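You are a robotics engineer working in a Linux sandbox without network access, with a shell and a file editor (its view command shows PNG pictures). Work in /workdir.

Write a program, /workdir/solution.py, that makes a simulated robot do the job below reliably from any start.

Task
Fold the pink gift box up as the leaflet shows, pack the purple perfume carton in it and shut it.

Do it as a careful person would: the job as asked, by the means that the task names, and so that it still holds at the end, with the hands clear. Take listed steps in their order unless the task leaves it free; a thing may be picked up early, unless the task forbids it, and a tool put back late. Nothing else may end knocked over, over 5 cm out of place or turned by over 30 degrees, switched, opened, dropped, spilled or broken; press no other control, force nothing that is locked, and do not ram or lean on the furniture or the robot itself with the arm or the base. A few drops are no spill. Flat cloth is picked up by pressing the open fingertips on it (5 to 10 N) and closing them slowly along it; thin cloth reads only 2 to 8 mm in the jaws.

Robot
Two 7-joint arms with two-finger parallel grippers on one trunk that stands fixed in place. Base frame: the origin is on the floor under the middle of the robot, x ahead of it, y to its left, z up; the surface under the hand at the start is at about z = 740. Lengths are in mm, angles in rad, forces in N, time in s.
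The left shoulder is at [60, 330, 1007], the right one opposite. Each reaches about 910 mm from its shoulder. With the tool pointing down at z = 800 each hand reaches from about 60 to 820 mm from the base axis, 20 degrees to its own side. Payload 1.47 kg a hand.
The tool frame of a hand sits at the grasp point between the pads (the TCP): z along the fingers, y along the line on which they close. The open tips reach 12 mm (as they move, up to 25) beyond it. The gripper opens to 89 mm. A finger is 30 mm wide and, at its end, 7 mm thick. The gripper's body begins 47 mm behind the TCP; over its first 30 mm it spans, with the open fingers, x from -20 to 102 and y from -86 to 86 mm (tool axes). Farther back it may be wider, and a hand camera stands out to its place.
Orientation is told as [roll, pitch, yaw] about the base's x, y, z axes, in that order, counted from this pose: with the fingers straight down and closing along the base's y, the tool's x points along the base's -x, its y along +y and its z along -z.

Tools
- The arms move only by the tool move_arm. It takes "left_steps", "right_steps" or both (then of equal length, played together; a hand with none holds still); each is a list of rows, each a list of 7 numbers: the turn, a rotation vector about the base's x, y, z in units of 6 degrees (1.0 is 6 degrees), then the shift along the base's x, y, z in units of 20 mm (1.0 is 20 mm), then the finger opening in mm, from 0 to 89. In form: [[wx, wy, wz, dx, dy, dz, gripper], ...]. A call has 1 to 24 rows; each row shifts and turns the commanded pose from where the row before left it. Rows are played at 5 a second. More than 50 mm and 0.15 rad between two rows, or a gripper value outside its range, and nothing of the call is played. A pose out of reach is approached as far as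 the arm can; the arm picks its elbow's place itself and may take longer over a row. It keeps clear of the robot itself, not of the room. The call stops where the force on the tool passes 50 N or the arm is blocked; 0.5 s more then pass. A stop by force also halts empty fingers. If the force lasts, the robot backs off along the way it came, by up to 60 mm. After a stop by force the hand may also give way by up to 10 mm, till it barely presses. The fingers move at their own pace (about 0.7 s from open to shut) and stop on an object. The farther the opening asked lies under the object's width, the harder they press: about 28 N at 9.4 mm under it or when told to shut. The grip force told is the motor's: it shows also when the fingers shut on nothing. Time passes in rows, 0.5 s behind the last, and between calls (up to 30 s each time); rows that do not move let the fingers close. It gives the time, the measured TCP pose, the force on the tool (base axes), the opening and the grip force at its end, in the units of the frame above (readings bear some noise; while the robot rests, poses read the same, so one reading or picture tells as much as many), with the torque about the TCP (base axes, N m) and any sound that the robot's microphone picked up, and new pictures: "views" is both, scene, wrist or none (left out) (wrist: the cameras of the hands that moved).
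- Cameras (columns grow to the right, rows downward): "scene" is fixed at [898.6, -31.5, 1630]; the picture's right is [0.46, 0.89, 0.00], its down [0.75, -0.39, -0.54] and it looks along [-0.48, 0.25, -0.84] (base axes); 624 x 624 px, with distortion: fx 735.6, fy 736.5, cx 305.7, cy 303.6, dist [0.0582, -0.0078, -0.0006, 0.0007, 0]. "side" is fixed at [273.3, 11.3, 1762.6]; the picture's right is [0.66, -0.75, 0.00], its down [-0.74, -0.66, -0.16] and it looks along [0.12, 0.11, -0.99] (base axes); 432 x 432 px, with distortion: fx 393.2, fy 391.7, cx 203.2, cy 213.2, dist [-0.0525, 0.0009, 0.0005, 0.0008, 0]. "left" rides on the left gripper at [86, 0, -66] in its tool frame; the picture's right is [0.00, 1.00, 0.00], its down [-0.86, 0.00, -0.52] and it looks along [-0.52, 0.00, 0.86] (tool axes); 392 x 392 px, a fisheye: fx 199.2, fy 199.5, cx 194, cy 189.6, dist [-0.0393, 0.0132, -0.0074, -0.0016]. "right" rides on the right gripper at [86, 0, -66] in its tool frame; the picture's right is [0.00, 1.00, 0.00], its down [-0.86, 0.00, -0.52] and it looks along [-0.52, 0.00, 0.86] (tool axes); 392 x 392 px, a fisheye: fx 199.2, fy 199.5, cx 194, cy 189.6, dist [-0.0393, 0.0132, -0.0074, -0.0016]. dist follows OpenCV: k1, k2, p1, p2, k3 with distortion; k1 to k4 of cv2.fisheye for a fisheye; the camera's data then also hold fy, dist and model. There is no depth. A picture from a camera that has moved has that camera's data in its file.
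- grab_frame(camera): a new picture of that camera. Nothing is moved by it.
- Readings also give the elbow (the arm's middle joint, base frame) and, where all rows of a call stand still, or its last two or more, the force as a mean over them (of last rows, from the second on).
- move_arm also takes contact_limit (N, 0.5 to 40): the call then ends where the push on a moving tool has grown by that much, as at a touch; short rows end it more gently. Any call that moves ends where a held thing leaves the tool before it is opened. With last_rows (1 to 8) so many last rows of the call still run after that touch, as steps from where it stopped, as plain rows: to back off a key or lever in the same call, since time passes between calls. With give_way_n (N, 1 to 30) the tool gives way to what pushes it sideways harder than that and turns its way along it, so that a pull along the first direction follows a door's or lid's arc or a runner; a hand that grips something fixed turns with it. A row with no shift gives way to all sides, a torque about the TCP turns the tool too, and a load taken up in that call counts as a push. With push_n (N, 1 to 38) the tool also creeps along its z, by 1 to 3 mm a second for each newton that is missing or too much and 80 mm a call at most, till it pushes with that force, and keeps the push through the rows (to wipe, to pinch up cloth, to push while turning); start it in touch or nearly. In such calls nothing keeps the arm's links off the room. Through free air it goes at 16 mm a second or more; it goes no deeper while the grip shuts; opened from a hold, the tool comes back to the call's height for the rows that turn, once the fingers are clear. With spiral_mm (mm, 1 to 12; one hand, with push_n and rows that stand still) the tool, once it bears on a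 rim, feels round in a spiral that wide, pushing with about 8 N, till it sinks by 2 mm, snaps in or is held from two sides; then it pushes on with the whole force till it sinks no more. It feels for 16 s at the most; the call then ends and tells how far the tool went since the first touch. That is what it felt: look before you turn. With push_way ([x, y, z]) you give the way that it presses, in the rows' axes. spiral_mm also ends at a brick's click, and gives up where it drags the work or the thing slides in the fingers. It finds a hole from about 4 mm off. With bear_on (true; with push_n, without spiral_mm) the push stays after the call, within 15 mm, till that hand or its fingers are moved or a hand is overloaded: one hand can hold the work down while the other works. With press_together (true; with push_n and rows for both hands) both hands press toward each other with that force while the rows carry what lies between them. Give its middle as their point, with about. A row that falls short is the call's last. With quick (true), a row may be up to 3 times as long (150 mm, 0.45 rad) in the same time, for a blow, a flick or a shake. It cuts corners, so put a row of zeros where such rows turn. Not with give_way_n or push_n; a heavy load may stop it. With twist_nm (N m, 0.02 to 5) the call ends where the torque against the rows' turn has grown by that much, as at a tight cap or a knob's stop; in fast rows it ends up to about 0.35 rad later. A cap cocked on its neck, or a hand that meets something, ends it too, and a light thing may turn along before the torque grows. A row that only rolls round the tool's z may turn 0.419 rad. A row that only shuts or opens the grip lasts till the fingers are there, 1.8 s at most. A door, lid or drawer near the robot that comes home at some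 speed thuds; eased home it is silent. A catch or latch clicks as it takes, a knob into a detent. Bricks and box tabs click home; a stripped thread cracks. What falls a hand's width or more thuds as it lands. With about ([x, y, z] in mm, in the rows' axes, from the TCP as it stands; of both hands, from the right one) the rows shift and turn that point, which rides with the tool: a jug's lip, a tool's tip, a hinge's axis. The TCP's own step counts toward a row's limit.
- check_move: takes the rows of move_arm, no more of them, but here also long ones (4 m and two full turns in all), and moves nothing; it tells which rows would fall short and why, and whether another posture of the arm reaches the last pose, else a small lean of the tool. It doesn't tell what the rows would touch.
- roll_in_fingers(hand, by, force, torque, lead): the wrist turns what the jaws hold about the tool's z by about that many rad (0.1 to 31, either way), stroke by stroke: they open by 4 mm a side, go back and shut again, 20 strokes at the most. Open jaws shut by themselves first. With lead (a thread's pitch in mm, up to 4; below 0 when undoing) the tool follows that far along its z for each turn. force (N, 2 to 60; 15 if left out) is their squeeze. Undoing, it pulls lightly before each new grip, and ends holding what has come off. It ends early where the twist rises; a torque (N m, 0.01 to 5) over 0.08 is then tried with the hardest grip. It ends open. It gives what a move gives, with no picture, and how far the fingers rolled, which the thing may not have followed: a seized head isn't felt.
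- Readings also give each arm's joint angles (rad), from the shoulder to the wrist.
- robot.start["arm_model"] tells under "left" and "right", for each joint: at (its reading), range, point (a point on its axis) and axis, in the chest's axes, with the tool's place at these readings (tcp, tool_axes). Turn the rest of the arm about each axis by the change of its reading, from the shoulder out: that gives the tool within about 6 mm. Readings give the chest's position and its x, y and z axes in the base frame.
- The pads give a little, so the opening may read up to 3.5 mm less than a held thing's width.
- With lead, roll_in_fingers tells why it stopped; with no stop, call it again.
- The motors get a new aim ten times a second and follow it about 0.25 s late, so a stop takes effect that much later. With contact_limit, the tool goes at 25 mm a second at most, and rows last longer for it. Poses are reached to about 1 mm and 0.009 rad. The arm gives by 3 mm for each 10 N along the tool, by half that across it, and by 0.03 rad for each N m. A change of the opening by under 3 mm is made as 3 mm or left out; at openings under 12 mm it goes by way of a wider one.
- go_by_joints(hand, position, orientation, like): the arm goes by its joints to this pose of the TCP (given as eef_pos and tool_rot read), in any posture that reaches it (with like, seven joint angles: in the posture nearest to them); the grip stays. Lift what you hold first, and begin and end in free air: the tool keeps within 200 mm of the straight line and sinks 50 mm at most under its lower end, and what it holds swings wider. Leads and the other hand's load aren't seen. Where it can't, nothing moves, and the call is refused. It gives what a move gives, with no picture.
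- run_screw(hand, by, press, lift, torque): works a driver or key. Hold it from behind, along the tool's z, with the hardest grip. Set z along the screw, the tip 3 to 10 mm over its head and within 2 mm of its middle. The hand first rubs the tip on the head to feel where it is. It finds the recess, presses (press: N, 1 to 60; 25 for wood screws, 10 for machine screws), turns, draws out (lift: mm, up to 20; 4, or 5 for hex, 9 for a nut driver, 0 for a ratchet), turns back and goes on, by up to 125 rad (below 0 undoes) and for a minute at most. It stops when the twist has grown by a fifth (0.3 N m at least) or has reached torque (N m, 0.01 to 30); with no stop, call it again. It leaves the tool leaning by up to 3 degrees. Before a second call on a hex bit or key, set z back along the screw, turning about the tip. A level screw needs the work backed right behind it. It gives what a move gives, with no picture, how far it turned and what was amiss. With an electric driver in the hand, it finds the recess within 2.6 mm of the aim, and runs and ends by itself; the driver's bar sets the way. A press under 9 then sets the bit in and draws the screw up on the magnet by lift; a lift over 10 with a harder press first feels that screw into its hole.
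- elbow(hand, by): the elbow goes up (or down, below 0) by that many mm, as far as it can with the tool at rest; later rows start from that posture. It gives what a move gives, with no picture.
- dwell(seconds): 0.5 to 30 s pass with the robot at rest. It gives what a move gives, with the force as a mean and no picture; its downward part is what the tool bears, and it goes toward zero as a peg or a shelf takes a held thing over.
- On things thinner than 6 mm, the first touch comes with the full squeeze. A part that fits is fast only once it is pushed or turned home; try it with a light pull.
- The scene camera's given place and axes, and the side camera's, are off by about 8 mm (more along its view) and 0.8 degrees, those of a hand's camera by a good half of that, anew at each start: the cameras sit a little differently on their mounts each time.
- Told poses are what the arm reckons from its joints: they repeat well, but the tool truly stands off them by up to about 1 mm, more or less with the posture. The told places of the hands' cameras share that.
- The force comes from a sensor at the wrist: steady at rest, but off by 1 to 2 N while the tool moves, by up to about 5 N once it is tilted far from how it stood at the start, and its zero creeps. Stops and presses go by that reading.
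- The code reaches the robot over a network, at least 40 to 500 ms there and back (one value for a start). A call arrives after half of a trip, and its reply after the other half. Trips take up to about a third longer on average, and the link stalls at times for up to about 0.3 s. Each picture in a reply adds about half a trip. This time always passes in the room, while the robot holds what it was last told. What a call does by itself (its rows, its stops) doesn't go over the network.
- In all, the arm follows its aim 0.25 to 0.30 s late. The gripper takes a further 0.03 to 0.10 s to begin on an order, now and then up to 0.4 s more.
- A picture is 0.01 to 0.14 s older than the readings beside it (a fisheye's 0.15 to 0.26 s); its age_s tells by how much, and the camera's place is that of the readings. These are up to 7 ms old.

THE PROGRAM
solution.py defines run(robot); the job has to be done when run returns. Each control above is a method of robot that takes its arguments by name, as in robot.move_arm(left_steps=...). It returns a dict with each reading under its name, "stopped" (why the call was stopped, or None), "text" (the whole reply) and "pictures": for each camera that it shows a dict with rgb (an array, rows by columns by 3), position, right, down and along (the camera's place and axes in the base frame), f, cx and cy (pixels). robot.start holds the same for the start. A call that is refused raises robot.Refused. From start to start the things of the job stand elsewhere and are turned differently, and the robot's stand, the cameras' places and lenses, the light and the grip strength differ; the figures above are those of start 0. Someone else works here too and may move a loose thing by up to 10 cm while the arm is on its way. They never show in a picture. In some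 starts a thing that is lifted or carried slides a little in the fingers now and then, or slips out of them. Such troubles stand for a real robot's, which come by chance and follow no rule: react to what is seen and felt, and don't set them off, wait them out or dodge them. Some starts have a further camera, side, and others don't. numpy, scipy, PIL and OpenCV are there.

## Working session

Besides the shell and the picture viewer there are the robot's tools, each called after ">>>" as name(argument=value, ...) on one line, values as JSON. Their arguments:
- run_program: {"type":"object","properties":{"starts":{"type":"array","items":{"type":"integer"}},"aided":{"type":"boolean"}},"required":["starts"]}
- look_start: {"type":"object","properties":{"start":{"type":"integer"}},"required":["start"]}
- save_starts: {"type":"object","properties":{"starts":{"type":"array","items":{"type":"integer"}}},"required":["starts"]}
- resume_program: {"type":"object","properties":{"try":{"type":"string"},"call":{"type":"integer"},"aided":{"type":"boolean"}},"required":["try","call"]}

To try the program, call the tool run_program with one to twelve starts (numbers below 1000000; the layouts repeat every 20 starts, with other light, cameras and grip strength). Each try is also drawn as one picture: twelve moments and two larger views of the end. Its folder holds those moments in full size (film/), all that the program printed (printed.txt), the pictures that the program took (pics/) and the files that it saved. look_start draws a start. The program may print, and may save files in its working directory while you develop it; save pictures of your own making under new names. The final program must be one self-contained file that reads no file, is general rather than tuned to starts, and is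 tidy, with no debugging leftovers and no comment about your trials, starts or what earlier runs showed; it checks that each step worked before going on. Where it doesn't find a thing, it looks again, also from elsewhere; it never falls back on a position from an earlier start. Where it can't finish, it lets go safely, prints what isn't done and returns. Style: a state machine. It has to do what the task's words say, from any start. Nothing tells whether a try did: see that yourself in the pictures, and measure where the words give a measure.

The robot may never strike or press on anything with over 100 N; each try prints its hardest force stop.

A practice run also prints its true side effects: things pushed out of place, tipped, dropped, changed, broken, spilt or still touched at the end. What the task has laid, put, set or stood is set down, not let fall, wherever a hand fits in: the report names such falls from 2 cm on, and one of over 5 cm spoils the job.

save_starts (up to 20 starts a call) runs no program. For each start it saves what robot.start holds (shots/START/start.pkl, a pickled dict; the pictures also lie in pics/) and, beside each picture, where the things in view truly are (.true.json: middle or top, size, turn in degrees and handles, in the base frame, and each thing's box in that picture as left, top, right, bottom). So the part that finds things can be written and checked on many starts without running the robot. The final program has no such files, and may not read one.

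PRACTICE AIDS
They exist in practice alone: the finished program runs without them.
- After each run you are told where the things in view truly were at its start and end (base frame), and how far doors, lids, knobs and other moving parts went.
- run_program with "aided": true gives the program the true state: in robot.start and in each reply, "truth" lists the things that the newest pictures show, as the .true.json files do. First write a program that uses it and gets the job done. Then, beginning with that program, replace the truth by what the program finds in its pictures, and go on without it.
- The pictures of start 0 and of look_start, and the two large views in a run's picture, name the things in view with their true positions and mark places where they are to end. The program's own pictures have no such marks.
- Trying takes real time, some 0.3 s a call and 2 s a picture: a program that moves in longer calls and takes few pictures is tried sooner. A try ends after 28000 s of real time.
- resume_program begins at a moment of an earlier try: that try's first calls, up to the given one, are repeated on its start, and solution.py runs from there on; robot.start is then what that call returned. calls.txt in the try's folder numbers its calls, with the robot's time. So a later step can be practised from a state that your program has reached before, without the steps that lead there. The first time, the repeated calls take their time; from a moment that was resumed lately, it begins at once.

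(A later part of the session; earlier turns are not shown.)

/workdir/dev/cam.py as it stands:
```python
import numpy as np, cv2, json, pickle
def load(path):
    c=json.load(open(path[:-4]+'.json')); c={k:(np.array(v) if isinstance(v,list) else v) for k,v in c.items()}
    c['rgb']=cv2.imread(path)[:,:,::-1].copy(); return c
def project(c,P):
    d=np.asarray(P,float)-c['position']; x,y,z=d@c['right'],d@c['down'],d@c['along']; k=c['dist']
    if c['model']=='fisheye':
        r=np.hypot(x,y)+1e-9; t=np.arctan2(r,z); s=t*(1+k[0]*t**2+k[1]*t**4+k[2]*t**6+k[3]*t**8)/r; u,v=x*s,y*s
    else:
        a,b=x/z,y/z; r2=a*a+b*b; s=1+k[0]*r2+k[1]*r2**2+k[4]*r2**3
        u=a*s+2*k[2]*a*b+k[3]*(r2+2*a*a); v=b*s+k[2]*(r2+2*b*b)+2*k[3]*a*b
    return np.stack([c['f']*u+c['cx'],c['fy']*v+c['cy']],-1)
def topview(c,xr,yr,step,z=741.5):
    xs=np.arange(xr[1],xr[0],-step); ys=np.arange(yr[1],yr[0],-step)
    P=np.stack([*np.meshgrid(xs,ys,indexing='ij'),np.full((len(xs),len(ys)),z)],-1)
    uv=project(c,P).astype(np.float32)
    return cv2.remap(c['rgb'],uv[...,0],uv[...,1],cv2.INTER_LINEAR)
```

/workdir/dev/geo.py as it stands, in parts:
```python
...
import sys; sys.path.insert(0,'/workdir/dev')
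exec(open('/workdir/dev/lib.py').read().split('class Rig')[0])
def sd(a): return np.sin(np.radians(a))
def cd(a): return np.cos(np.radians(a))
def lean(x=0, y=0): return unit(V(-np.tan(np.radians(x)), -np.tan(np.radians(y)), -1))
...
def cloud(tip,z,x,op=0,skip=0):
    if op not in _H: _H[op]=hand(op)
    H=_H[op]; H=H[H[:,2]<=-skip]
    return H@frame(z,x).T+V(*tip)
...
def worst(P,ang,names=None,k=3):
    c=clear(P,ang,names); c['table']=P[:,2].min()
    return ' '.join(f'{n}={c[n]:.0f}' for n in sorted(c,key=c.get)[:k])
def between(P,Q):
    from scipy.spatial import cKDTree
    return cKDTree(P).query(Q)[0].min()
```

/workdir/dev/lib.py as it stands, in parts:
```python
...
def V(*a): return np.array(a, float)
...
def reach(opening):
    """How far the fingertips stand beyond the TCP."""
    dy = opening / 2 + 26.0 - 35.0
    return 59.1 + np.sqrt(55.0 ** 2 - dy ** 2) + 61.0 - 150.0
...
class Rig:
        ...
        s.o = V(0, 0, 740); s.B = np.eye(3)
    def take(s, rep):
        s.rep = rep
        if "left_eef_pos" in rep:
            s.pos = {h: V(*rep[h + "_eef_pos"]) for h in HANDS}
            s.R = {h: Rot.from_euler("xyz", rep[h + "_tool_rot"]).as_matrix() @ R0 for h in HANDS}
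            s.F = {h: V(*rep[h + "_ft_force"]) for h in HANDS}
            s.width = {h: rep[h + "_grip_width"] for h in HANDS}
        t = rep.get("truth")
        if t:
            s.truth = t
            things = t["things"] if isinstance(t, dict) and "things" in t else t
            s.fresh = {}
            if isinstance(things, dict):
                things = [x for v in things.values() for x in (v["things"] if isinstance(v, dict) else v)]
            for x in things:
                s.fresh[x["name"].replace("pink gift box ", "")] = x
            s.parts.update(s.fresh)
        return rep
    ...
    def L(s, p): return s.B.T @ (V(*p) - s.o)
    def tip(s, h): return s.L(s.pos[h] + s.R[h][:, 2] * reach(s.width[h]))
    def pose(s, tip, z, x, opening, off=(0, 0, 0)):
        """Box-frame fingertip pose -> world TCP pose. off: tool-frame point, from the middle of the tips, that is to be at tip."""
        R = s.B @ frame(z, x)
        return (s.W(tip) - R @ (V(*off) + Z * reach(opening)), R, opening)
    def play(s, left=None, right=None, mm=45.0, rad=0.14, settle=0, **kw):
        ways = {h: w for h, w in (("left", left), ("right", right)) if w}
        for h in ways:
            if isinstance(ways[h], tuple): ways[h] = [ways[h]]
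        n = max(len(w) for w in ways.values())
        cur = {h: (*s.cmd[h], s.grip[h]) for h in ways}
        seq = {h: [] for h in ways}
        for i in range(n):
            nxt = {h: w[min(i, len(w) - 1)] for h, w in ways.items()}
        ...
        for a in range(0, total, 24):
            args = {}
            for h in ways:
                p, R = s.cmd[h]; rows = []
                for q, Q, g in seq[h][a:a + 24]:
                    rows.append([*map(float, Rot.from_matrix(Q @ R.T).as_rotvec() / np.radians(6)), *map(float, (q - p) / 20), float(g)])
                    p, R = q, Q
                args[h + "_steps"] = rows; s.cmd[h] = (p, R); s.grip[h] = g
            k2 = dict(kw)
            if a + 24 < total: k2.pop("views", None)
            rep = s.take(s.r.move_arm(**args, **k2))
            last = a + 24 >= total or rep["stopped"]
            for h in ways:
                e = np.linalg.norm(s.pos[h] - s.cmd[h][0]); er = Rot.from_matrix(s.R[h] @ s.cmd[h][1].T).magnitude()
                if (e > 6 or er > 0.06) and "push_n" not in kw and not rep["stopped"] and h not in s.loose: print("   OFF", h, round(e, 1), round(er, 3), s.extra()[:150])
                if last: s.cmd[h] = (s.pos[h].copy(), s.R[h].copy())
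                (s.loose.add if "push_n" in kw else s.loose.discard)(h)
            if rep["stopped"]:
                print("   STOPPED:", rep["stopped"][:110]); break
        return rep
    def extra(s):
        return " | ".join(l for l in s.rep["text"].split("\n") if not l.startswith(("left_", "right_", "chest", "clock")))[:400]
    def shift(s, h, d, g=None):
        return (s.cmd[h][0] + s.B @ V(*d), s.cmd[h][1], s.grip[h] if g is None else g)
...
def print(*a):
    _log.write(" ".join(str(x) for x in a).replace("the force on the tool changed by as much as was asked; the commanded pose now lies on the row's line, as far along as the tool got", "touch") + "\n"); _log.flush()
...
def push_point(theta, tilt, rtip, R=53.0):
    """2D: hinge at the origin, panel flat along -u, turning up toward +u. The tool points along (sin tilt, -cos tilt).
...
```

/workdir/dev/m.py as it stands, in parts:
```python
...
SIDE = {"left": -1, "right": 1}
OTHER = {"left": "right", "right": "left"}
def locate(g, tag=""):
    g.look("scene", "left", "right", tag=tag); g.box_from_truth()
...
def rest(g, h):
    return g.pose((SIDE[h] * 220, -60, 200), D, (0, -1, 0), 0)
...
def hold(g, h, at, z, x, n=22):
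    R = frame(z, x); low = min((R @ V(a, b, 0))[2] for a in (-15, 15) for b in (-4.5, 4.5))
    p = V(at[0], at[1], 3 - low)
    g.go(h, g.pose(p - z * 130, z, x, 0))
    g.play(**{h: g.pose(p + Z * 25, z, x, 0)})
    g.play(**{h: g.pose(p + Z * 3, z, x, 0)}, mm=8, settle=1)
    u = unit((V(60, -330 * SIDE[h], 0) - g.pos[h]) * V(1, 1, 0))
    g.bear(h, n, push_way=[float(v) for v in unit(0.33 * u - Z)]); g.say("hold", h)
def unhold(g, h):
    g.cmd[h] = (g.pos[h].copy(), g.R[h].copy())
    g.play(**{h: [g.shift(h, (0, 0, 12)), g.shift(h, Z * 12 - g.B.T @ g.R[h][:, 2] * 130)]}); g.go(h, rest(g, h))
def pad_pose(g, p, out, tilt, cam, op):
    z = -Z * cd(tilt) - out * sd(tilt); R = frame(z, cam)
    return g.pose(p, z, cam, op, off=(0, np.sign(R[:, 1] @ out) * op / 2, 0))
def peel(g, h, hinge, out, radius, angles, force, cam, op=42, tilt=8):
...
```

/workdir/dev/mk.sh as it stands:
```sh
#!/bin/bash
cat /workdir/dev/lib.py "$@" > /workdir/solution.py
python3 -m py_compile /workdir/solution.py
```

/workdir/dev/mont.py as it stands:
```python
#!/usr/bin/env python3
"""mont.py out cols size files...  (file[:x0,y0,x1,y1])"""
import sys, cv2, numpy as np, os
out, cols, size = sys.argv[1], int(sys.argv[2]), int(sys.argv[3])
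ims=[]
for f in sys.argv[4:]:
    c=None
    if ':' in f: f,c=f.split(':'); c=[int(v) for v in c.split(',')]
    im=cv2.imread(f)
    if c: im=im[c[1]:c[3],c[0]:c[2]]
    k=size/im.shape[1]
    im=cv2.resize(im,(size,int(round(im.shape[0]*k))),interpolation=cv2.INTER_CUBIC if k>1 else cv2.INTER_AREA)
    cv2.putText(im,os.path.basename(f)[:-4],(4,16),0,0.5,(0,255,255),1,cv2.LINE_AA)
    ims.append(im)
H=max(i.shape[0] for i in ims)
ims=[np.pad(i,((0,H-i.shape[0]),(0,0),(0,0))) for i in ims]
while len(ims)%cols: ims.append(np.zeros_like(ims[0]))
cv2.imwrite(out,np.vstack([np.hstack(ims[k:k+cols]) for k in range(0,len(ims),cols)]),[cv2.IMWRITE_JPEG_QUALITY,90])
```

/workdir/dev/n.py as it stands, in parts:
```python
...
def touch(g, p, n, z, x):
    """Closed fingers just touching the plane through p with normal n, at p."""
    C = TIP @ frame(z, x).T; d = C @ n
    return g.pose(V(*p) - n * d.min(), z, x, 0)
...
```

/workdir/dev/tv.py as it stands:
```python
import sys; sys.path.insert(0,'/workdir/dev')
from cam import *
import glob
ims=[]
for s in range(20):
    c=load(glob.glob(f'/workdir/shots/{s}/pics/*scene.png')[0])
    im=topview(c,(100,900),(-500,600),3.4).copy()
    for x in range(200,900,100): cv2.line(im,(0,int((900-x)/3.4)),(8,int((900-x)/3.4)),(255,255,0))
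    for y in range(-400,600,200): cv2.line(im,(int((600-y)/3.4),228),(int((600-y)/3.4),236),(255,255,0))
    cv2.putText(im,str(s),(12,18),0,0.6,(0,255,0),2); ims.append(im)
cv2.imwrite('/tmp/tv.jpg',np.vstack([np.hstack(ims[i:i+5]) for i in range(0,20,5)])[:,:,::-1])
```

```bash
cd /workdir; python3 - <<'EOF'
import re
p='/workdir/dev/lib.py'; s=open(p).read()
old=s[s.index("            last = a + 24 >= total or rep[\"stopped\"]"):s.index("            if rep[\"stopped\"]:\n                print(\"   STOPPED")]
new='''            last = a + 24 >= total or rep["stopped"]
            if last and not rep["stopped"] and "push_n" not in kw and not loaded:
                for _ in range(4):
                    if all(np.linalg.norm(s.pos[h] - s.cmd[h][0]) < 2.5 for h in ways): break
                    was = dict(s.pos); s.take(s.r.move_arm(**{h + "_steps": [[0] * 6 + [s.grip[h]]] for h in ways}))
                    if all(np.linalg.norm(s.pos[h] - was[h]) < 0.5 for h in ways): break
            for h in ways:
                e = np.linalg.norm(s.pos[h] - s.cmd[h][0]); er = Rot.from_matrix(s.R[h] @ s.cmd[h][1].T).magnitude()
                if last and (e > 4 or er > 0.06) and "push_n" not in kw and not rep["stopped"] and h not in s.loose: print("   OFF", h, round(e, 1), round(er, 3))
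                if last and (not loaded or rep["stopped"]): s.cmd[h] = (s.pos[h].copy(), s.R[h].copy())
                (s.loose.add if "push_n" in kw else s.loose.discard)(h)
'''
s=s.replace(old,new).replace("mm=45.0, rad=0.14, settle=0, **kw","mm=45.0, rad=0.14, settle=0, loaded=False, **kw")
open(p,'w').write(s)
EOF
cat >> dev/n.py <<'EOF'
def hold_far(g, h, n=22):
    s = SIDE[h]; hold(g, h, (s * 42, -3), lean(s * 22, 0), (s, 0, 0), n)
def chain(g, h, tag):
    got = {}
    for c in (h, OTHER[h], "scene"):
        g.take(g.r.grab_frame(camera=c)); got.update(g.fresh)
    v = lambda n: got.get(n, {}).get("now")
    print(f"{tag:9s}", g.tip(h), "F", g.B.T @ g.F[h], "w", g.width[h], "ABC", [v(h + n) for n in (" outer wall", " wall top", " inner wall")], "ears", v(h + " front ear"), v(h + " back ear"), "walls", v("front wall"), v("back wall"), g.L(got["pink gift box"]["centre"]) if "pink gift box" in got else None)
def side_wall(g, h):
    s = SIDE[h]; cam = (0, -1, 0)
    peel(g, h, (s * 93.2, 0, 1.5), (s, 0, 0), 111.4, (45, 14), 5, cam)
    g.play(**{h: g.shift(h, (s * 55, 0, -25))}, mm=15); chain(g, h, "peeled")
    def P(a, r=95):
        tilt = np.interp(a, (20, 90), (45, 12)); u, w = push_point(a, tilt, r, 111.4)
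        return g.pose((s * (93.2 - u), 0, 1.5 + w), lean(s * tilt, 0), cam, 0)
    g.play(**{h: g.pose((s * 220, 0, 22), lean(s * 45, 0), cam, 0)}, settle=2)
    g.play(**{h: [P(a) for a in np.linspace(18, 90, 13)]}, settle=1); chain(g, h, "up")
    def Q(b, r=36):
        e = V(-s * sd(b), 0, cd(b)); n = V(s * cd(b), 0, sd(b))
        return touch(g, V(s * 91, 0, 57) + e * r + 1.5 * n, n, lean(s * np.interp(b, (0, 90), (12, 0)), 0), cam)
    last = 0
    for b in (25, 50, 75, 100):
        g.play(**{h: [Q(t) for t in np.linspace(last, b, 5)[1:]]}, settle=1); last = b; chain(g, h, f"over {b}")
    t0 = g.tip(h)
    F = lambda x, z, op: g.pose((s * (x + op / 2), 0, z), D, cam, op)
    g.play(**{h: [F(abs(t0[0]), t0[2] + 6, op) for op in (14, 14, 24, 24, 34, 34, 44, 44)]}, settle=1); chain(g, h, "open")
    for z in (40, 25, 14):
        g.play(**{h: F(96.5 - 44, z, 44)}, mm=5, settle=1); chain(g, h, f"down {z}")
    unhold(g, OTHER[h])
    for op in (30, 20, 12, 6, 0):
        g.play(**{h: [F(min(96 - op, 89.75 - op / 2), 14, op)] * 3}, settle=2); chain(g, h, f"pinch {op}"); print("   ", g.rep["text"][-200:].count("click"), g.rep[h + "_grasp_force"])
    g.play(**{h: F(89.75 - 15, 14, 30)}, settle=3); chain(g, h, "let go")
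    g.play(**{h: g.shift(h, (0, 0, 100))}); g.go(h, rest(g, h))
EOF
cat > dev/r2.py <<'EOF'
def run(robot):
    g = Rig(robot); locate(g)
    hold_far(g, "left"); locate(g); side_wall(g, "right"); locate(g, "side")
EOF
cat > /tmp/s1.py <<'EOF'
exec(open('/workdir/dev/geo.py').read())
H=cloud((-42,-3,8.6),lean(-22,0),(-1,0,0),skip=10)
for A in({'front':75,'back':75,'Lfrontear':85,'Lbackear':85},{'front':90,'back':90,'Lfrontear':90,'Lbackear':90,'LA':90,'LB':90,'LC':90}): print(worst(H,A,k=5))
for tip,op in(((55,0,52),0),((74,0,55),44),((74,0,14),44)):
    P=cloud(tip,(0,0,-1),(0,-1,0),op); print(between(P,H),worst(P,{'front':90,'back':90,'Rfrontear':90,'Rbackear':90}))
EOF
python3 /tmp/s1.py
python3 - <<'EOF'
p='/workdir/dev/lib.py'; s=open(p).read()
s=s.replace('''            k2 = dict(kw)''','''            k2 = dict(kw)''').replace('''    def take(s, rep):
        s.rep = rep
''','''    def take(s, rep):
        s.rep = rep
        for l in rep.get("text", "").split("\\n"):
            if "sound" in l or "click" in l or "thud" in l or "crack" in l: print("   HEARD", l[:120])
''').replace('''        s.rep = rep
''','''        s.rep = {**getattr(s, "rep", {}), **rep}
''',1)
open(p,'w').write(s)
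EOF
sed -i 's/print("   ", g.rep\["text"\]\[-200:\].count("click"), g.rep\[h + "_grasp_force"\])/print("   ", g.rep[h + "_grasp_force"])/' dev/n.py; dev/mk.sh dev/m.py dev/n.py dev/r2.py
```

```text
Lfrontear=9 base=10 Lbackear=10 table=13 front=18
Lwing=4 lid=4 tuck=4 LC=6 LB=6
46.25131002720656 lid=13 tuck=13 Rwing=13
53.93737363821664 Rfrontear=10 Rbackear=10 lid=13
59.53087477227155 Rfrontear=4 Rbackear=4 base=11
```

>>> resume_program(try="029_start3", call=209, aided=true)

```text
start 3: the program ran to its end; ended at 440 s after 92 calls; force stops 1, the hardest at 50 N; side effects: none; picture: runs/031_start3/film.png
truly, at the start (base frame, mm): pink gift box middle [475.0, 142.0, 741.0], turned -97.0 degrees; purple perfume carton middle [557.0, -112.0, 758.0], turned 21.0 degrees; pink gift box inside top [479.0, 142.0, 743.0], turned -97.0 degrees; pink gift box right inner wall middle [452.0, -36.0, 741.0], turned to 0.0 degrees (shut 90.0, open 0.0); pink gift box right wall top middle [456.0, -7.0, 741.0], turned to 0.0 degrees (shut 90.0, open 0.0); pink gift box right back ear middle [539.0, 19.0, 741.0], turned to 0.0 degrees (shut 90.0, open 0.0); pink gift box right outer wall middle [460.0, 23.0, 741.0], turned to -0.0 degrees (shut 90.0, open 0.0); pink gift box right lid wing middle [622.0, 21.0, 741.0], turned to 0.0 degrees (shut 90.0, open 0.0); pink gift box right front ear middle [382.0, 40.0, 741.0], turned to -0.0 degrees (shut 90.0, open 0.0); pink gift box left front ear middle [411.0, 265.0, 741.0], turned to -0.0 degrees (shut 90.0, open 0.0); pink gift box front wall middle [396.0, 152.0, 741.0], turned to 0.0 degrees (shut 90.0, open 0.0); pink gift box left outer wall middle [491.0, 261.0, 741.0], turned to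 -0.0 degrees (shut 90.0, open 0.0); pink gift box back wall middle [555.0, 132.0, 741.0], turned to -0.0 degrees (shut 90.0, open 0.0); pink gift box left wall top middle [494.0, 291.0, 741.0], turned to 0.0 degrees (shut 90.0, open 0.0); pink gift box left inner wall middle [498.0, 320.0, 741.0], turned to 0.0 degrees (shut 90.0, open 0.0); pink gift box lid middle [633.0, 122.0, 741.0], turned to -0.0 degrees (shut 90.0, open 0.0)
truly, at the end (base frame, mm): pink gift box middle [464.0, 52.0, 741.0], turned -85.0 degrees; purple perfume carton middle [466.0, -264.0, 758.0], turned 0.0 degrees; pink gift box inside top [468.0, 52.0, 743.0], turned -85.0 degrees; pink gift box left lid wing middle [536.0, 159.0, 845.0], turned to 4.7 degrees (shut 90.0, open 0.0); pink gift box right lid wing middle [553.0, -43.0, 844.0], turned to 0.1 degrees (shut 90.0, open 0.0); pink gift box left front ear middle [413.0, 144.0, 774.0], turned to 73.9 degrees (shut 90.0, open 0.0); pink gift box right front ear middle [428.0, -46.0, 774.0], turned to 79.6 degrees (shut 90.0, open 0.0); pink gift box right inner wall middle [478.0, -127.0, 742.0], turned to 0.0 degrees (shut 90.0, open 0.0); pink gift box left inner wall middle [450.0, 230.0, 742.0], turned to -0.0 degrees (shut 90.0, open 0.0); pink gift box right wall top middle [476.0, -98.0, 742.0], turned to -0.1 degrees (shut 90.0, open 0.0); pink gift box left wall top middle [452.0, 201.0, 742.0], turned to 0.0 degrees (shut 90.0, open 0.0); pink gift box right back ear middle [511.0, -39.0, 773.0], turned to 80.0 degrees (shut 90.0, open 0.0); pink gift box left back ear middle [496.0, 149.0, 772.0], turned to 77.8 degrees (shut 90.0, open 0.0); pink gift box right outer wall middle [474.0, -68.0, 742.0], turned to 0.6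 degrees (shut 90.0, open 0.0); pink gift box left outer wall middle [455.0, 171.0, 742.0], turned to 0.0 degrees (shut 90.0, open 0.0); pink gift box tuck flap middle [560.0, 59.0, 917.0], turned to 0.1 degrees (shut 90.0, open 0.0)
truly, parts that move: pink gift box right inner wall turns from 90 (shut) to 0 (open) degrees: 0 at the start, 0 to 0 on the way, 0 at the end; pink gift box right wall top turns from 90 (shut) to 0 (open) degrees: 0 at the start, -0.1 to 0 on the way, -0.1 at the end; pink gift box right back ear turns from 90 (shut) to 0 (open) degrees: 0 at the start, 0 to 87.7 on the way, 80 at the end; pink gift box right outer wall turns from 90 (shut) to 0 (open) degrees: -0 at the start, -0 to 0.9 on the way, 0.6 at the end; pink gift box right lid wing turns from 90 (shut) to 0 (open) degrees: 0 at the start, 0 to 0.1 on the way, 0.1 at the end; pink gift box right front ear turns from 90 (shut) to 0 (open) degrees: -0 at the start, -0 to 87.3 on the way, 79.6 at the end; pink gift box left front ear turns from 90 (shut) to 0 (open) degrees: -0 at the start, -0 to 74 on the way, 73.9 at the end; pink gift box front wall turns from 90 (shut) to 0 (open) degrees: 0 at the start, 0 to 67.2 on the way, 65.4 at the end
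```

```bash
cd /workdir; dev/lg
```

```text
/workdir/runs/031_start3/
  >  LBE=78 LFE=74 LLW=5 RBE=80 RFE=79 box (array([462.,  49.,   1.]), -85.0, 0)
hold           t=374 L tip[-43.   -3.3   7.8] F[ 0.4 -2.3 22.8] w0.0
  >  BW=68 FW=66 LBE=78 LFE=74 LLW=5 lid=6 RBE=80 RFE=79 box (array([0., 0., 1.]), -85.0, 0)
edge           t=383 R tip[181.7   0.5   3.2] F[ 8.2 -0.6  3.5] w43.6
peeled [138.6   0.4  79.4] [ 0.5  0.5 -0.4] [66.0, 68.4, None, 0.9, -0.1, 0.0]
peeled    [193.7   0.4  53.7] F [-0.   0.6 -0.2] w 42.0 ABC [0.9, -0.1, 0.0] ears 79.3 79.7 walls 66.0 68.4 [0. 0. 1.]
   STOPPED: stopped in row 6 (right hand): the force on the tool passed its limit at 50 N (the readings are from after the
   STOPPED: stopped in row 3 (right hand): the arm was blocked (forearm on something outside); the commanded pose is now t
up        [186.   -4.4  15.7] F [ 0.7  0.7 -0.3] w 0.0 ABC [0.9, -0.1, 0.0] ears 79.3 79.7 walls 66.0 68.4 [0. 0. 1.]
over 25   [81.4 -0.1 91.9] F [ 0.8  0.3 -0.2] w 0.0 ABC [0.9, None, None] ears 79.3 79.7 walls 66.0 68.4 [0. 0. 1.]
over 50   [65.7 -0.  83.6] F [ 0.4  0.6 -0.5] w 0.0 ABC [0.9, None, None] ears 79.3 79.7 walls 66.0 68.4 [0. 0. 1.]
over 75   [57.2  0.1 69.5] F [ 0.4  0.3 -0.1] w 0.0 ABC [0.9, -0.1, None] ears 79.3 79.7 walls 66.0 68.4 [0. 0. 1.]
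over 100  [55.5  0.2 52.8] F [ 0.5  0.4 -0.3] w 0.0 ABC [0.9, -0.1, None] ears 79.3 79.7 walls 66.0 68.4 [0. 0. 1.]
open      [77.1 -0.9 58.8] F [ 0.4  0.3 -0.3] w 43.9 ABC [0.9, -0.1, None] ears 79.3 79.7 walls 66.0 68.4 [0. 0. 1.]
down 40   [74.5  0.8 39.6] F [ 0.5  0.6 -0.3] w 43.9 ABC [0.9, -0.1, 0.0] ears 79.3 79.6 walls 66.0 68.4 [0.1 1.  1. ]
   OFF right 9.5 0.019
down 25   [74.7  0.9 34.7] F [ 5.2 -4.4 18.6] w 46.0 ABC [0.8, -0.1, 0.0] ears 79.0 78.8 walls 67.2 71.7 [-0.8  2.1  1. ]
   OFF right 9.6 0.022
down 14   [73.9 -1.2  4.5] F [ 0.7  0.2 -0.2] w 43.9 ABC [0.7, -0.1, 0.0] ears 82.8 83.1 walls 66.6 73.6 [-0.7  3.1  1. ]
   OFF left 4.7 0.003
pinch 30  [81.3  0.3 14. ] F [ 0.6  0.2 -0.3] w 30.0 ABC [0.6, -0.1, 0.0] ears 79.6 80.0 walls 66.6 73.5 [-6.7  3.6  1. ]
    0.1
pinch 20  [85.7 -0.2 14.5] F [ 0.5  0.6 -0.4] w 19.9 ABC [0.6, -0.1, 0.0] ears 79.6 80.0 walls 66.6 73.5 [-7.7  3.7  1. ]
    0.1
pinch 12  [89.7  0.1 13.5] F [ 0.6  0.1 -0.3] w 12.0 ABC [0.6, -0.1, 0.0] ears 79.6 80.0 walls 66.6 73.5 [-7.7  3.7  1. ]
    0.1
pinch 6   [89.8  0.3 13.7] F [ 0.6  0.4 -0.5] w 6.0 ABC [0.6, -0.1, 0.0] ears 79.6 80.0 walls 66.6 73.5 [-7.7  3.7  1. ]
    0.1
pinch 0   [89.7  0.  14.9] F [-0.3  1.5  2.3] w 3.1 ABC [0.6, -0.1, 0.0] ears 87.3 87.7 walls 65.4 72.3 [-2.8  2.3  2. ]
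    25.1
let go    [89.6 -0.4 13.6] F [ 0.6  0.2 -0.7] w 30.0 ABC [0.6, -0.1, 0.0] ears 79.6 80.0 walls 65.4 72.3 [-2.8  2.3  1. ]
  > side LBE=78 LFE=74 LLW=5 RBE=80 RFE=80 ROW=1 box (array([-2.8,  2.3,  1. ]), -85.0, 0)
```

```bash
cd /workdir; d=runs/031_start3; ls $d/film; grep -n -i "stop\|block" $d/calls.txt $d/printed.txt | cut -c1-300; sed -n '225,240p' $d/calls.txt | tr '\n' ';'; ls $d/pics/*scene.png | head; python3 dev/mont.py /tmp/a.jpg 3 420 $(ls $d/pics/*scene.png | sed -n '3,4p') $(ls $d/pics/*_left.png | sed -n '4p')
```

```text
00_355s.png
01_374s.png
02_392s.png
03_395s.png
04_399s.png
05_404s.png
06_409s.png
07_427s.png
08_431s.png
09_433s.png
10_437s.png
11_440s.png
225 386.8 s move_arm;226 388.4 s move_arm;227 388.5 s grab_frame;228 388.7 s grab_frame;229 388.8 s grab_frame;230 390.7 s move_arm;231 391.8 s move_arm;232 391.9 s grab_frame;233 392.0 s grab_frame;234 392.2 s grab_frame;235 394.6 s move_arm;236 394.7 s grab_frame;237 394.9 s grab_frame;238 395.0 s grab_frame;239 396.7 s move_arm;240 396.8 s grab_frame;runs/031_start3/pics/252_scene.png
runs/031_start3/pics/260_scene.png
runs/031_start3/pics/271_scene.png
runs/031_start3/pics/276_scene.png
runs/031_start3/pics/280_scene.png
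runs/031_start3/pics/284_scene.png
runs/031_start3/pics/288_scene.png
runs/031_start3/pics/292_scene.png
runs/031_start3/pics/296_scene.png
runs/031_start3/pics/300_scene.png
```

View /tmp/a.jpg

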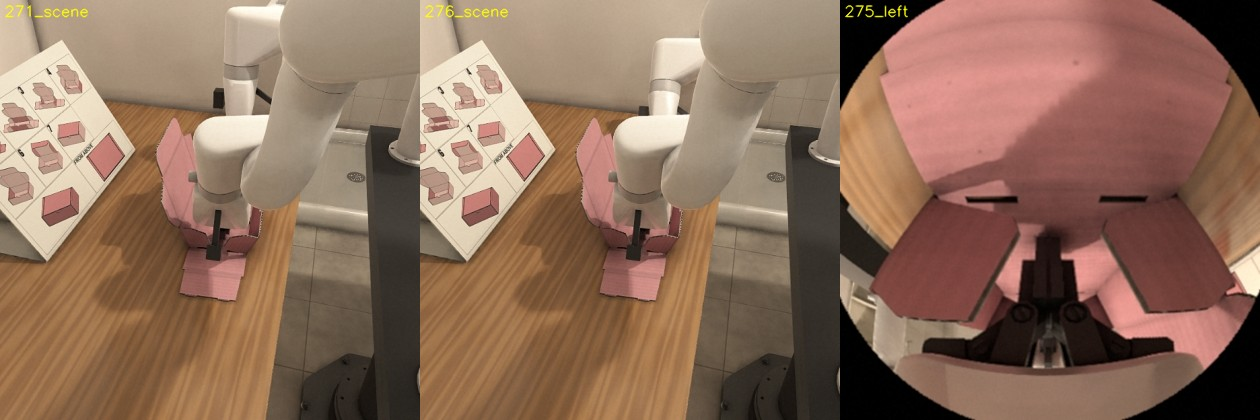

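```bash
cd /workdir; python3 dev/mont.py /tmp/a.jpg 5 300 $(for i in $(seq 0 19); do ls shots/$i/pics/*scene.png; done); python3 dev/tv.py; python3 - <<'EOF'
import json,glob
for s in range(20):
    t=json.load(open(glob.glob(f'/workdir/shots/{s}/pics/*scene*.true.json')[0]))
    t=t['things'] if isinstance(t,dict) and 'things' in t else t
    print(s,[(x['name'][:10],x.get('centre'),x.get('yaw')) for x in t if 'gift box ' not in x['name']], len(glob.glob(f'/workdir/shots/{s}/pics/*side.png')))
EOF
```

```text
0 [('pink gift ', [391.0, 222.0, 741.0], -70.0), ('purple per', [378.0, -50.0, 758.0], -135.0)] 1
1 [('pink gift ', [429.0, 80.0, 741.0], 27.0), ('purple per', [372.0, -173.0, 758.0], 172.0)] 1
2 [('pink gift ', [455.0, 133.0, 741.0], -44.0), ('purple per', [473.0, -112.0, 758.0], 38.0)] 1
3 [('pink gift ', [475.0, 142.0, 741.0], -97.0), ('purple per', [557.0, -112.0, 758.0], 21.0)] 1
4 [('pink gift ', [444.0, 110.0, 741.0], -45.0), ('purple per', [497.0, -155.0, 758.0], 174.0)] 1
5 [('pink gift ', [432.0, 45.0, 741.0], -81.0), ('purple per', [492.0, -238.0, 758.0], -143.0)] 1
6 [('pink gift ', [421.0, 216.0, 741.0], -59.0), ('purple per', [470.0, -132.0, 758.0], 45.0)] 1
7 [('pink gift ', [462.0, 150.0, 741.0], -96.0), ('purple per', [602.0, -80.0, 758.0], -132.0)] 1
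8 [('pink gift ', [437.0, 188.0, 741.0], -82.0), ('purple per', [510.0, -57.0, 758.0], 7.0)] 1
9 [('pink gift ', [402.0, 72.0, 741.0], -122.0), ('purple per', [447.0, -282.0, 758.0], 95.0)] 1
10 [('pink gift ', [386.0, 130.0, 741.0], -98.0), ('purple per', [412.0, -139.0, 758.0], -118.0)] 1
11 [('pink gift ', [413.0, -12.0, 741.0], -79.0), ('purple per', [567.0, -280.0, 758.0], 107.0)] 1
12 [('pink gift ', [496.0, 246.0, 741.0], -108.0), ('purple per', [542.0, -98.0, 758.0], 39.0)] 1
13 [('pink gift ', [494.0, 101.0, 741.0], -73.0), ('purple per', [555.0, -170.0, 758.0], -164.0)] 1
14 [('pink gift ', [479.0, 66.0, 741.0], -34.0), ('purple per', [460.0, -214.0, 758.0], 6.0)] 1
15 [('pink gift ', [364.0, -49.0, 741.0], -97.0), ('purple per', [442.0, -322.0, 758.0], -57.0)] 1
16 [('pink gift ', [376.0, 27.0, 741.0], -46.0), ('purple per', [387.0, -323.0, 758.0], 102.0)] 1
17 [('pink gift ', [527.0, 14.0, 741.0], -68.0), ('purple per', [532.0, -295.0, 758.0], -4.0)] 1
18 [('pink gift ', [392.0, 183.0, 741.0], -118.0), ('purple per', [505.0, -245.0, 758.0], -57.0)] 1
19 [('pink gift ', [475.0, 153.0, 741.0], -106.0), ('purple per', [490.0, -96.0, 758.0], -170.0)] 1
```

View /tmp/a.jpg

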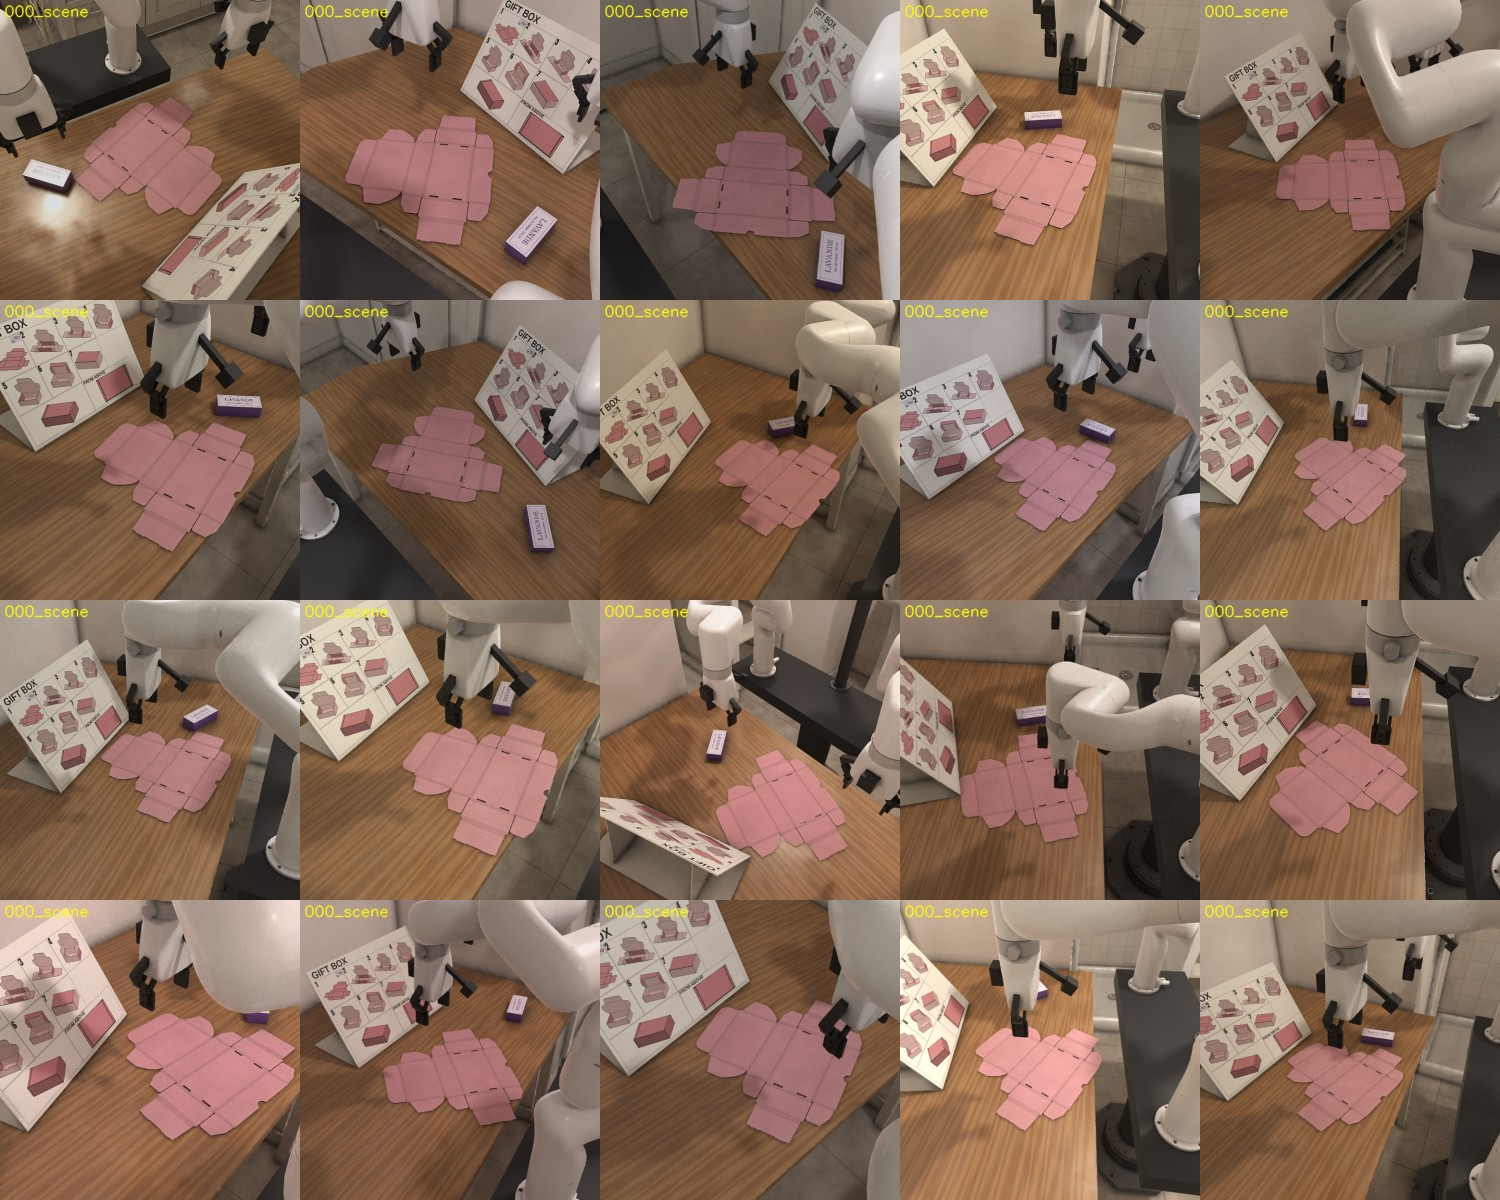

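View /tmp/tv.jpg

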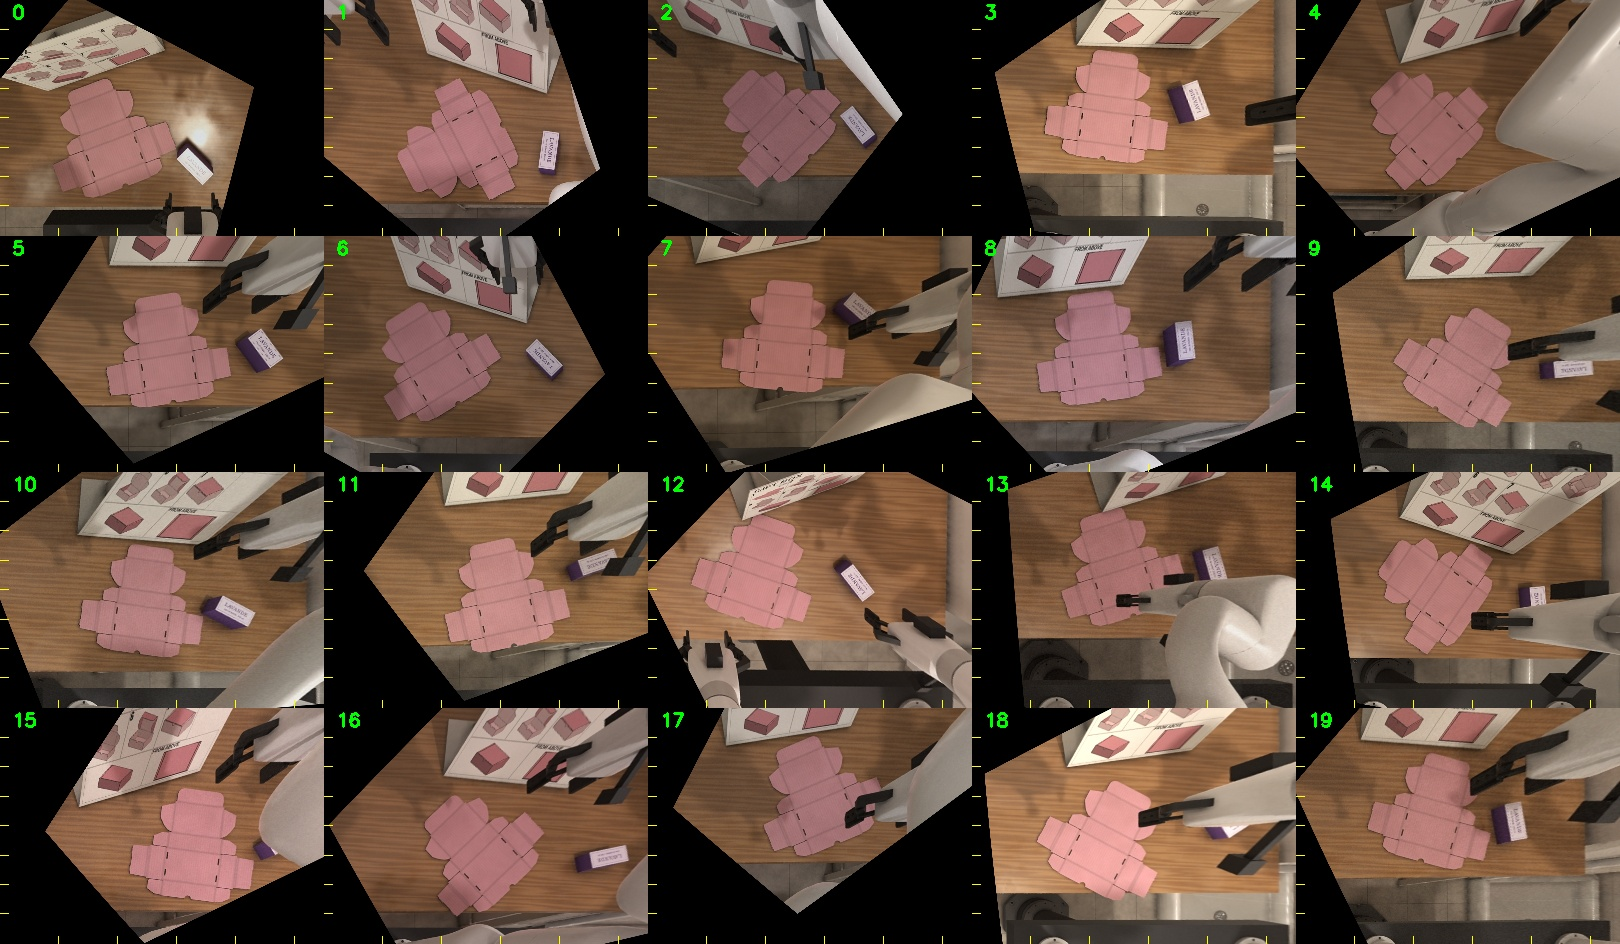

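```bash
cd /workdir
python3 - <<'EOF'
p='/workdir/dev/n.py'; s=open(p).read()
s=s.replace('''    peel(g, h, (s * 93.2, 0, 1.5), (s, 0, 0), 111.4, (45, 14), 5, cam)
''','''    for force, tilt in ((7, 8), (7, 5), (9, 8), (6, 12)):
        if peel2(g, h, (s * 93.2, 0, 1.5), (s, 0, 0), 111.4, force, cam, tilt=tilt): break
    else: return
''').replace("np.interp(a, (20, 90), (45, 12))","np.interp(a, (20, 90), (38, 12))").replace("g.pose((s * 220, 0, 22), lean(s * 45, 0)","g.pose((s * 215, 0, 18), lean(s * 38, 0)")
s+='''
def peel2(g, h, hinge, out, radius, force, cam, op=42, tilt=8):
    hinge = V(*hinge); out = V(*out)
    P = lambda r, z: pad_pose(g, hinge + out * r + Z * (z - 1.5), out, tilt, cam, op)
    pad = lambda: g.L(g.pos[h] + g.R[h] @ V(0, np.sign((g.B.T @ g.R[h])[:, 1] @ out) * g.width[h] / 2, reach(g.width[h])))
    g.go(h, P(radius + 8, 60)); g.play(**{h: P(radius + 7, 8)}, settle=2); f0 = g.F[h].copy()
    g.play(**{h: P(radius + 7, -0.3)}, mm=4, settle=2, loaded=True); print("p0", pad(), g.B.T @ g.F[h], g.B.T @ f0)
    g.play(**{h: [g.shift(h, (0, 0, 0))] * 16}, push_n=force, push_way=[float(v) for v in g.B @ -out]); print("p1", pad(), g.B.T @ g.F[h])
    e = lambda a: out * cd(a) + Z * sd(a)
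    last = 0
    for a, rows in ((3, 4), (8, 3), (16, 4), (28, 4), (45, 6)):
        way = [g.shift(h, radius * (e(t) - e(last))) for t in np.linspace(last, a, rows + 1)[1:]]
        g.play(**{h: way}, push_n=force, push_way=[float(v) for v in g.B @ -e((a + last) / 2)]); last = a
        print("  pad", pad(), end_=0) if 0 else None
        chain(g, h, f"peel {a} {pad()}")
        if np.linalg.norm(g.F[h] - f0) < 2.5:
            g.play(**{h: g.shift(h, out * 30 + Z * 10)}); return False
    return True
'''
open(p,'w').write(s)
EOF
cat > dev/r2.py <<'EOF'
def run(robot):
    g = Rig(robot); locate(g)
    hold_far(g, "right"); locate(g); side_wall(g, "left"); locate(g, "side")
EOF
dev/mk.sh dev/m.py dev/n.py dev/r2.py
```

```text
(no output)
```

>>> resume_program(try="029_start3", call=209, aided=true)

```text
start 3: the program ran to its end; ended at 459 s after 102 calls; force stops 0; side effects: gift box is still touched; picture: runs/032_start3/film.png
truly, at the start (base frame, mm): pink gift box middle [475.0, 142.0, 741.0], turned -97.0 degrees; purple perfume carton middle [557.0, -112.0, 758.0], turned 21.0 degrees; pink gift box inside top [479.0, 142.0, 743.0], turned -97.0 degrees; pink gift box right inner wall middle [452.0, -36.0, 741.0], turned to 0.0 degrees (shut 90.0, open 0.0); pink gift box right wall top middle [456.0, -7.0, 741.0], turned to 0.0 degrees (shut 90.0, open 0.0); pink gift box right back ear middle [539.0, 19.0, 741.0], turned to 0.0 degrees (shut 90.0, open 0.0); pink gift box right outer wall middle [460.0, 23.0, 741.0], turned to -0.0 degrees (shut 90.0, open 0.0); pink gift box right lid wing middle [622.0, 21.0, 741.0], turned to 0.0 degrees (shut 90.0, open 0.0); pink gift box right front ear middle [382.0, 40.0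, 741.0], turned to -0.0 degrees (shut 90.0, open 0.0); pink gift box left front ear middle [411.0, 265.0, 741.0], turned to -0.0 degrees (shut 90.0, open 0.0); pink gift box front wall middle [396.0, 152.0, 741.0], turned to 0.0 degrees (shut 90.0, open 0.0); pink gift box left outer wall middle [491.0, 261.0, 741.0], turned to -0.0 degrees (shut 90.0, open 0.0); pink gift box back wall middle [555.0, 132.0, 741.0], turned to -0.0 degrees (shut 90.0, open 0.0); pink gift box left wall top middle [494.0, 291.0, 741.0], turned to 0.0 degrees (shut 90.0, open 0.0); pink gift box left inner wall middle [498.0, 320.0, 741.0], turned to 0.0 degrees (shut 90.0, open 0.0); pink gift box lid middle [633.0, 122.0, 741.0], turned to -0.0 degrees (shut 90.0, open 0.0)
truly, at the end (base frame, mm): pink gift box middle [463.0, 49.0, 741.0], turned -85.0 degrees; purple perfume carton middle [466.0, -264.0, 758.0], turned 0.0 degrees; pink gift box inside top [467.0, 50.0, 743.0], turned -85.0 degrees; pink gift box left inner wall middle [448.0, 224.0, 763.0], turned to 4.6 degrees (shut 90.0, open 0.0); pink gift box right front ear middle [428.0, -48.0, 774.0], turned to 79.3 degrees (shut 90.0, open 0.0); pink gift box right back ear middle [512.0, -41.0, 773.0], turned to 79.7 degrees (shut 90.0, open 0.0); pink gift box right outer wall middle [473.0, -70.0, 742.0], turned to 0.1 degrees (shut 90.0, open 0.0); pink gift box left wall top middle [451.0, 198.0, 750.0], turned to 15.4 degrees (shut 90.0, open 0.0); pink gift box front wall middle [398.0, 44.0, 765.0], turned to 66.0 degrees (shut 90.0, open 0.0); pink gift box back wall middle [526.0, 54.0, 766.0], turned to 68.4 degrees (shut 90.0, open 0.0); pink gift box left outer wall middle [453.0, 169.0, 745.0], turned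 to 7.6 degrees (shut 90.0, open 0.0); pink gift box right wall top middle [475.0, -100.0, 742.0], turned to 0.0 degrees (shut 90.0, open 0.0); pink gift box left front ear middle [411.0, 142.0, 774.0], turned to 74.0 degrees (shut 90.0, open 0.0); pink gift box left back ear middle [497.0, 147.0, 773.0], turned to 77.9 degrees (shut 90.0, open 0.0); pink gift box right lid wing middle [559.0, -44.0, 842.0], turned to 0.1 degrees (shut 90.0, open 0.0); pink gift box lid middle [550.0, 56.0, 841.0], turned to 6.0 degrees (shut 90.0, open 0.0)
truly, parts that move: pink gift box right inner wall turns from 90 (shut) to 0 (open) degrees: 0 at the start, 0 to 0 on the way, -0 at the end; pink gift box right wall top turns from 90 (shut) to 0 (open) degrees: 0 at the start, 0 to 0 on the way, 0 at the end; pink gift box right back ear turns from 90 (shut) to 0 (open) degrees: 0 at the start, 0 to 79.7 on the way, 79.7 at the end; pink gift box right outer wall turns from 90 (shut) to 0 (open) degrees: -0 at the start, -0 to 0.1 on the way, 0.1 at the end; pink gift box right lid wing turns from 90 (shut) to 0 (open) degrees: 0 at the start, 0 to 0.1 on the way, 0.1 at the end; pink gift box right front ear turns from 90 (shut) to 0 (open) degrees: -0 at the start, -0 to 79.3 on the way, 79.3 at the end; pink gift box left front ear turns from 90 (shut) to 0 (open) degrees: -0 at the start, -0 to 74 on the way, 74 at the end; pink gift box front wall turns from 90 (shut) to 0 (open) degrees: 0 at the start, 0 to 66 on the way, 66 at the end
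```

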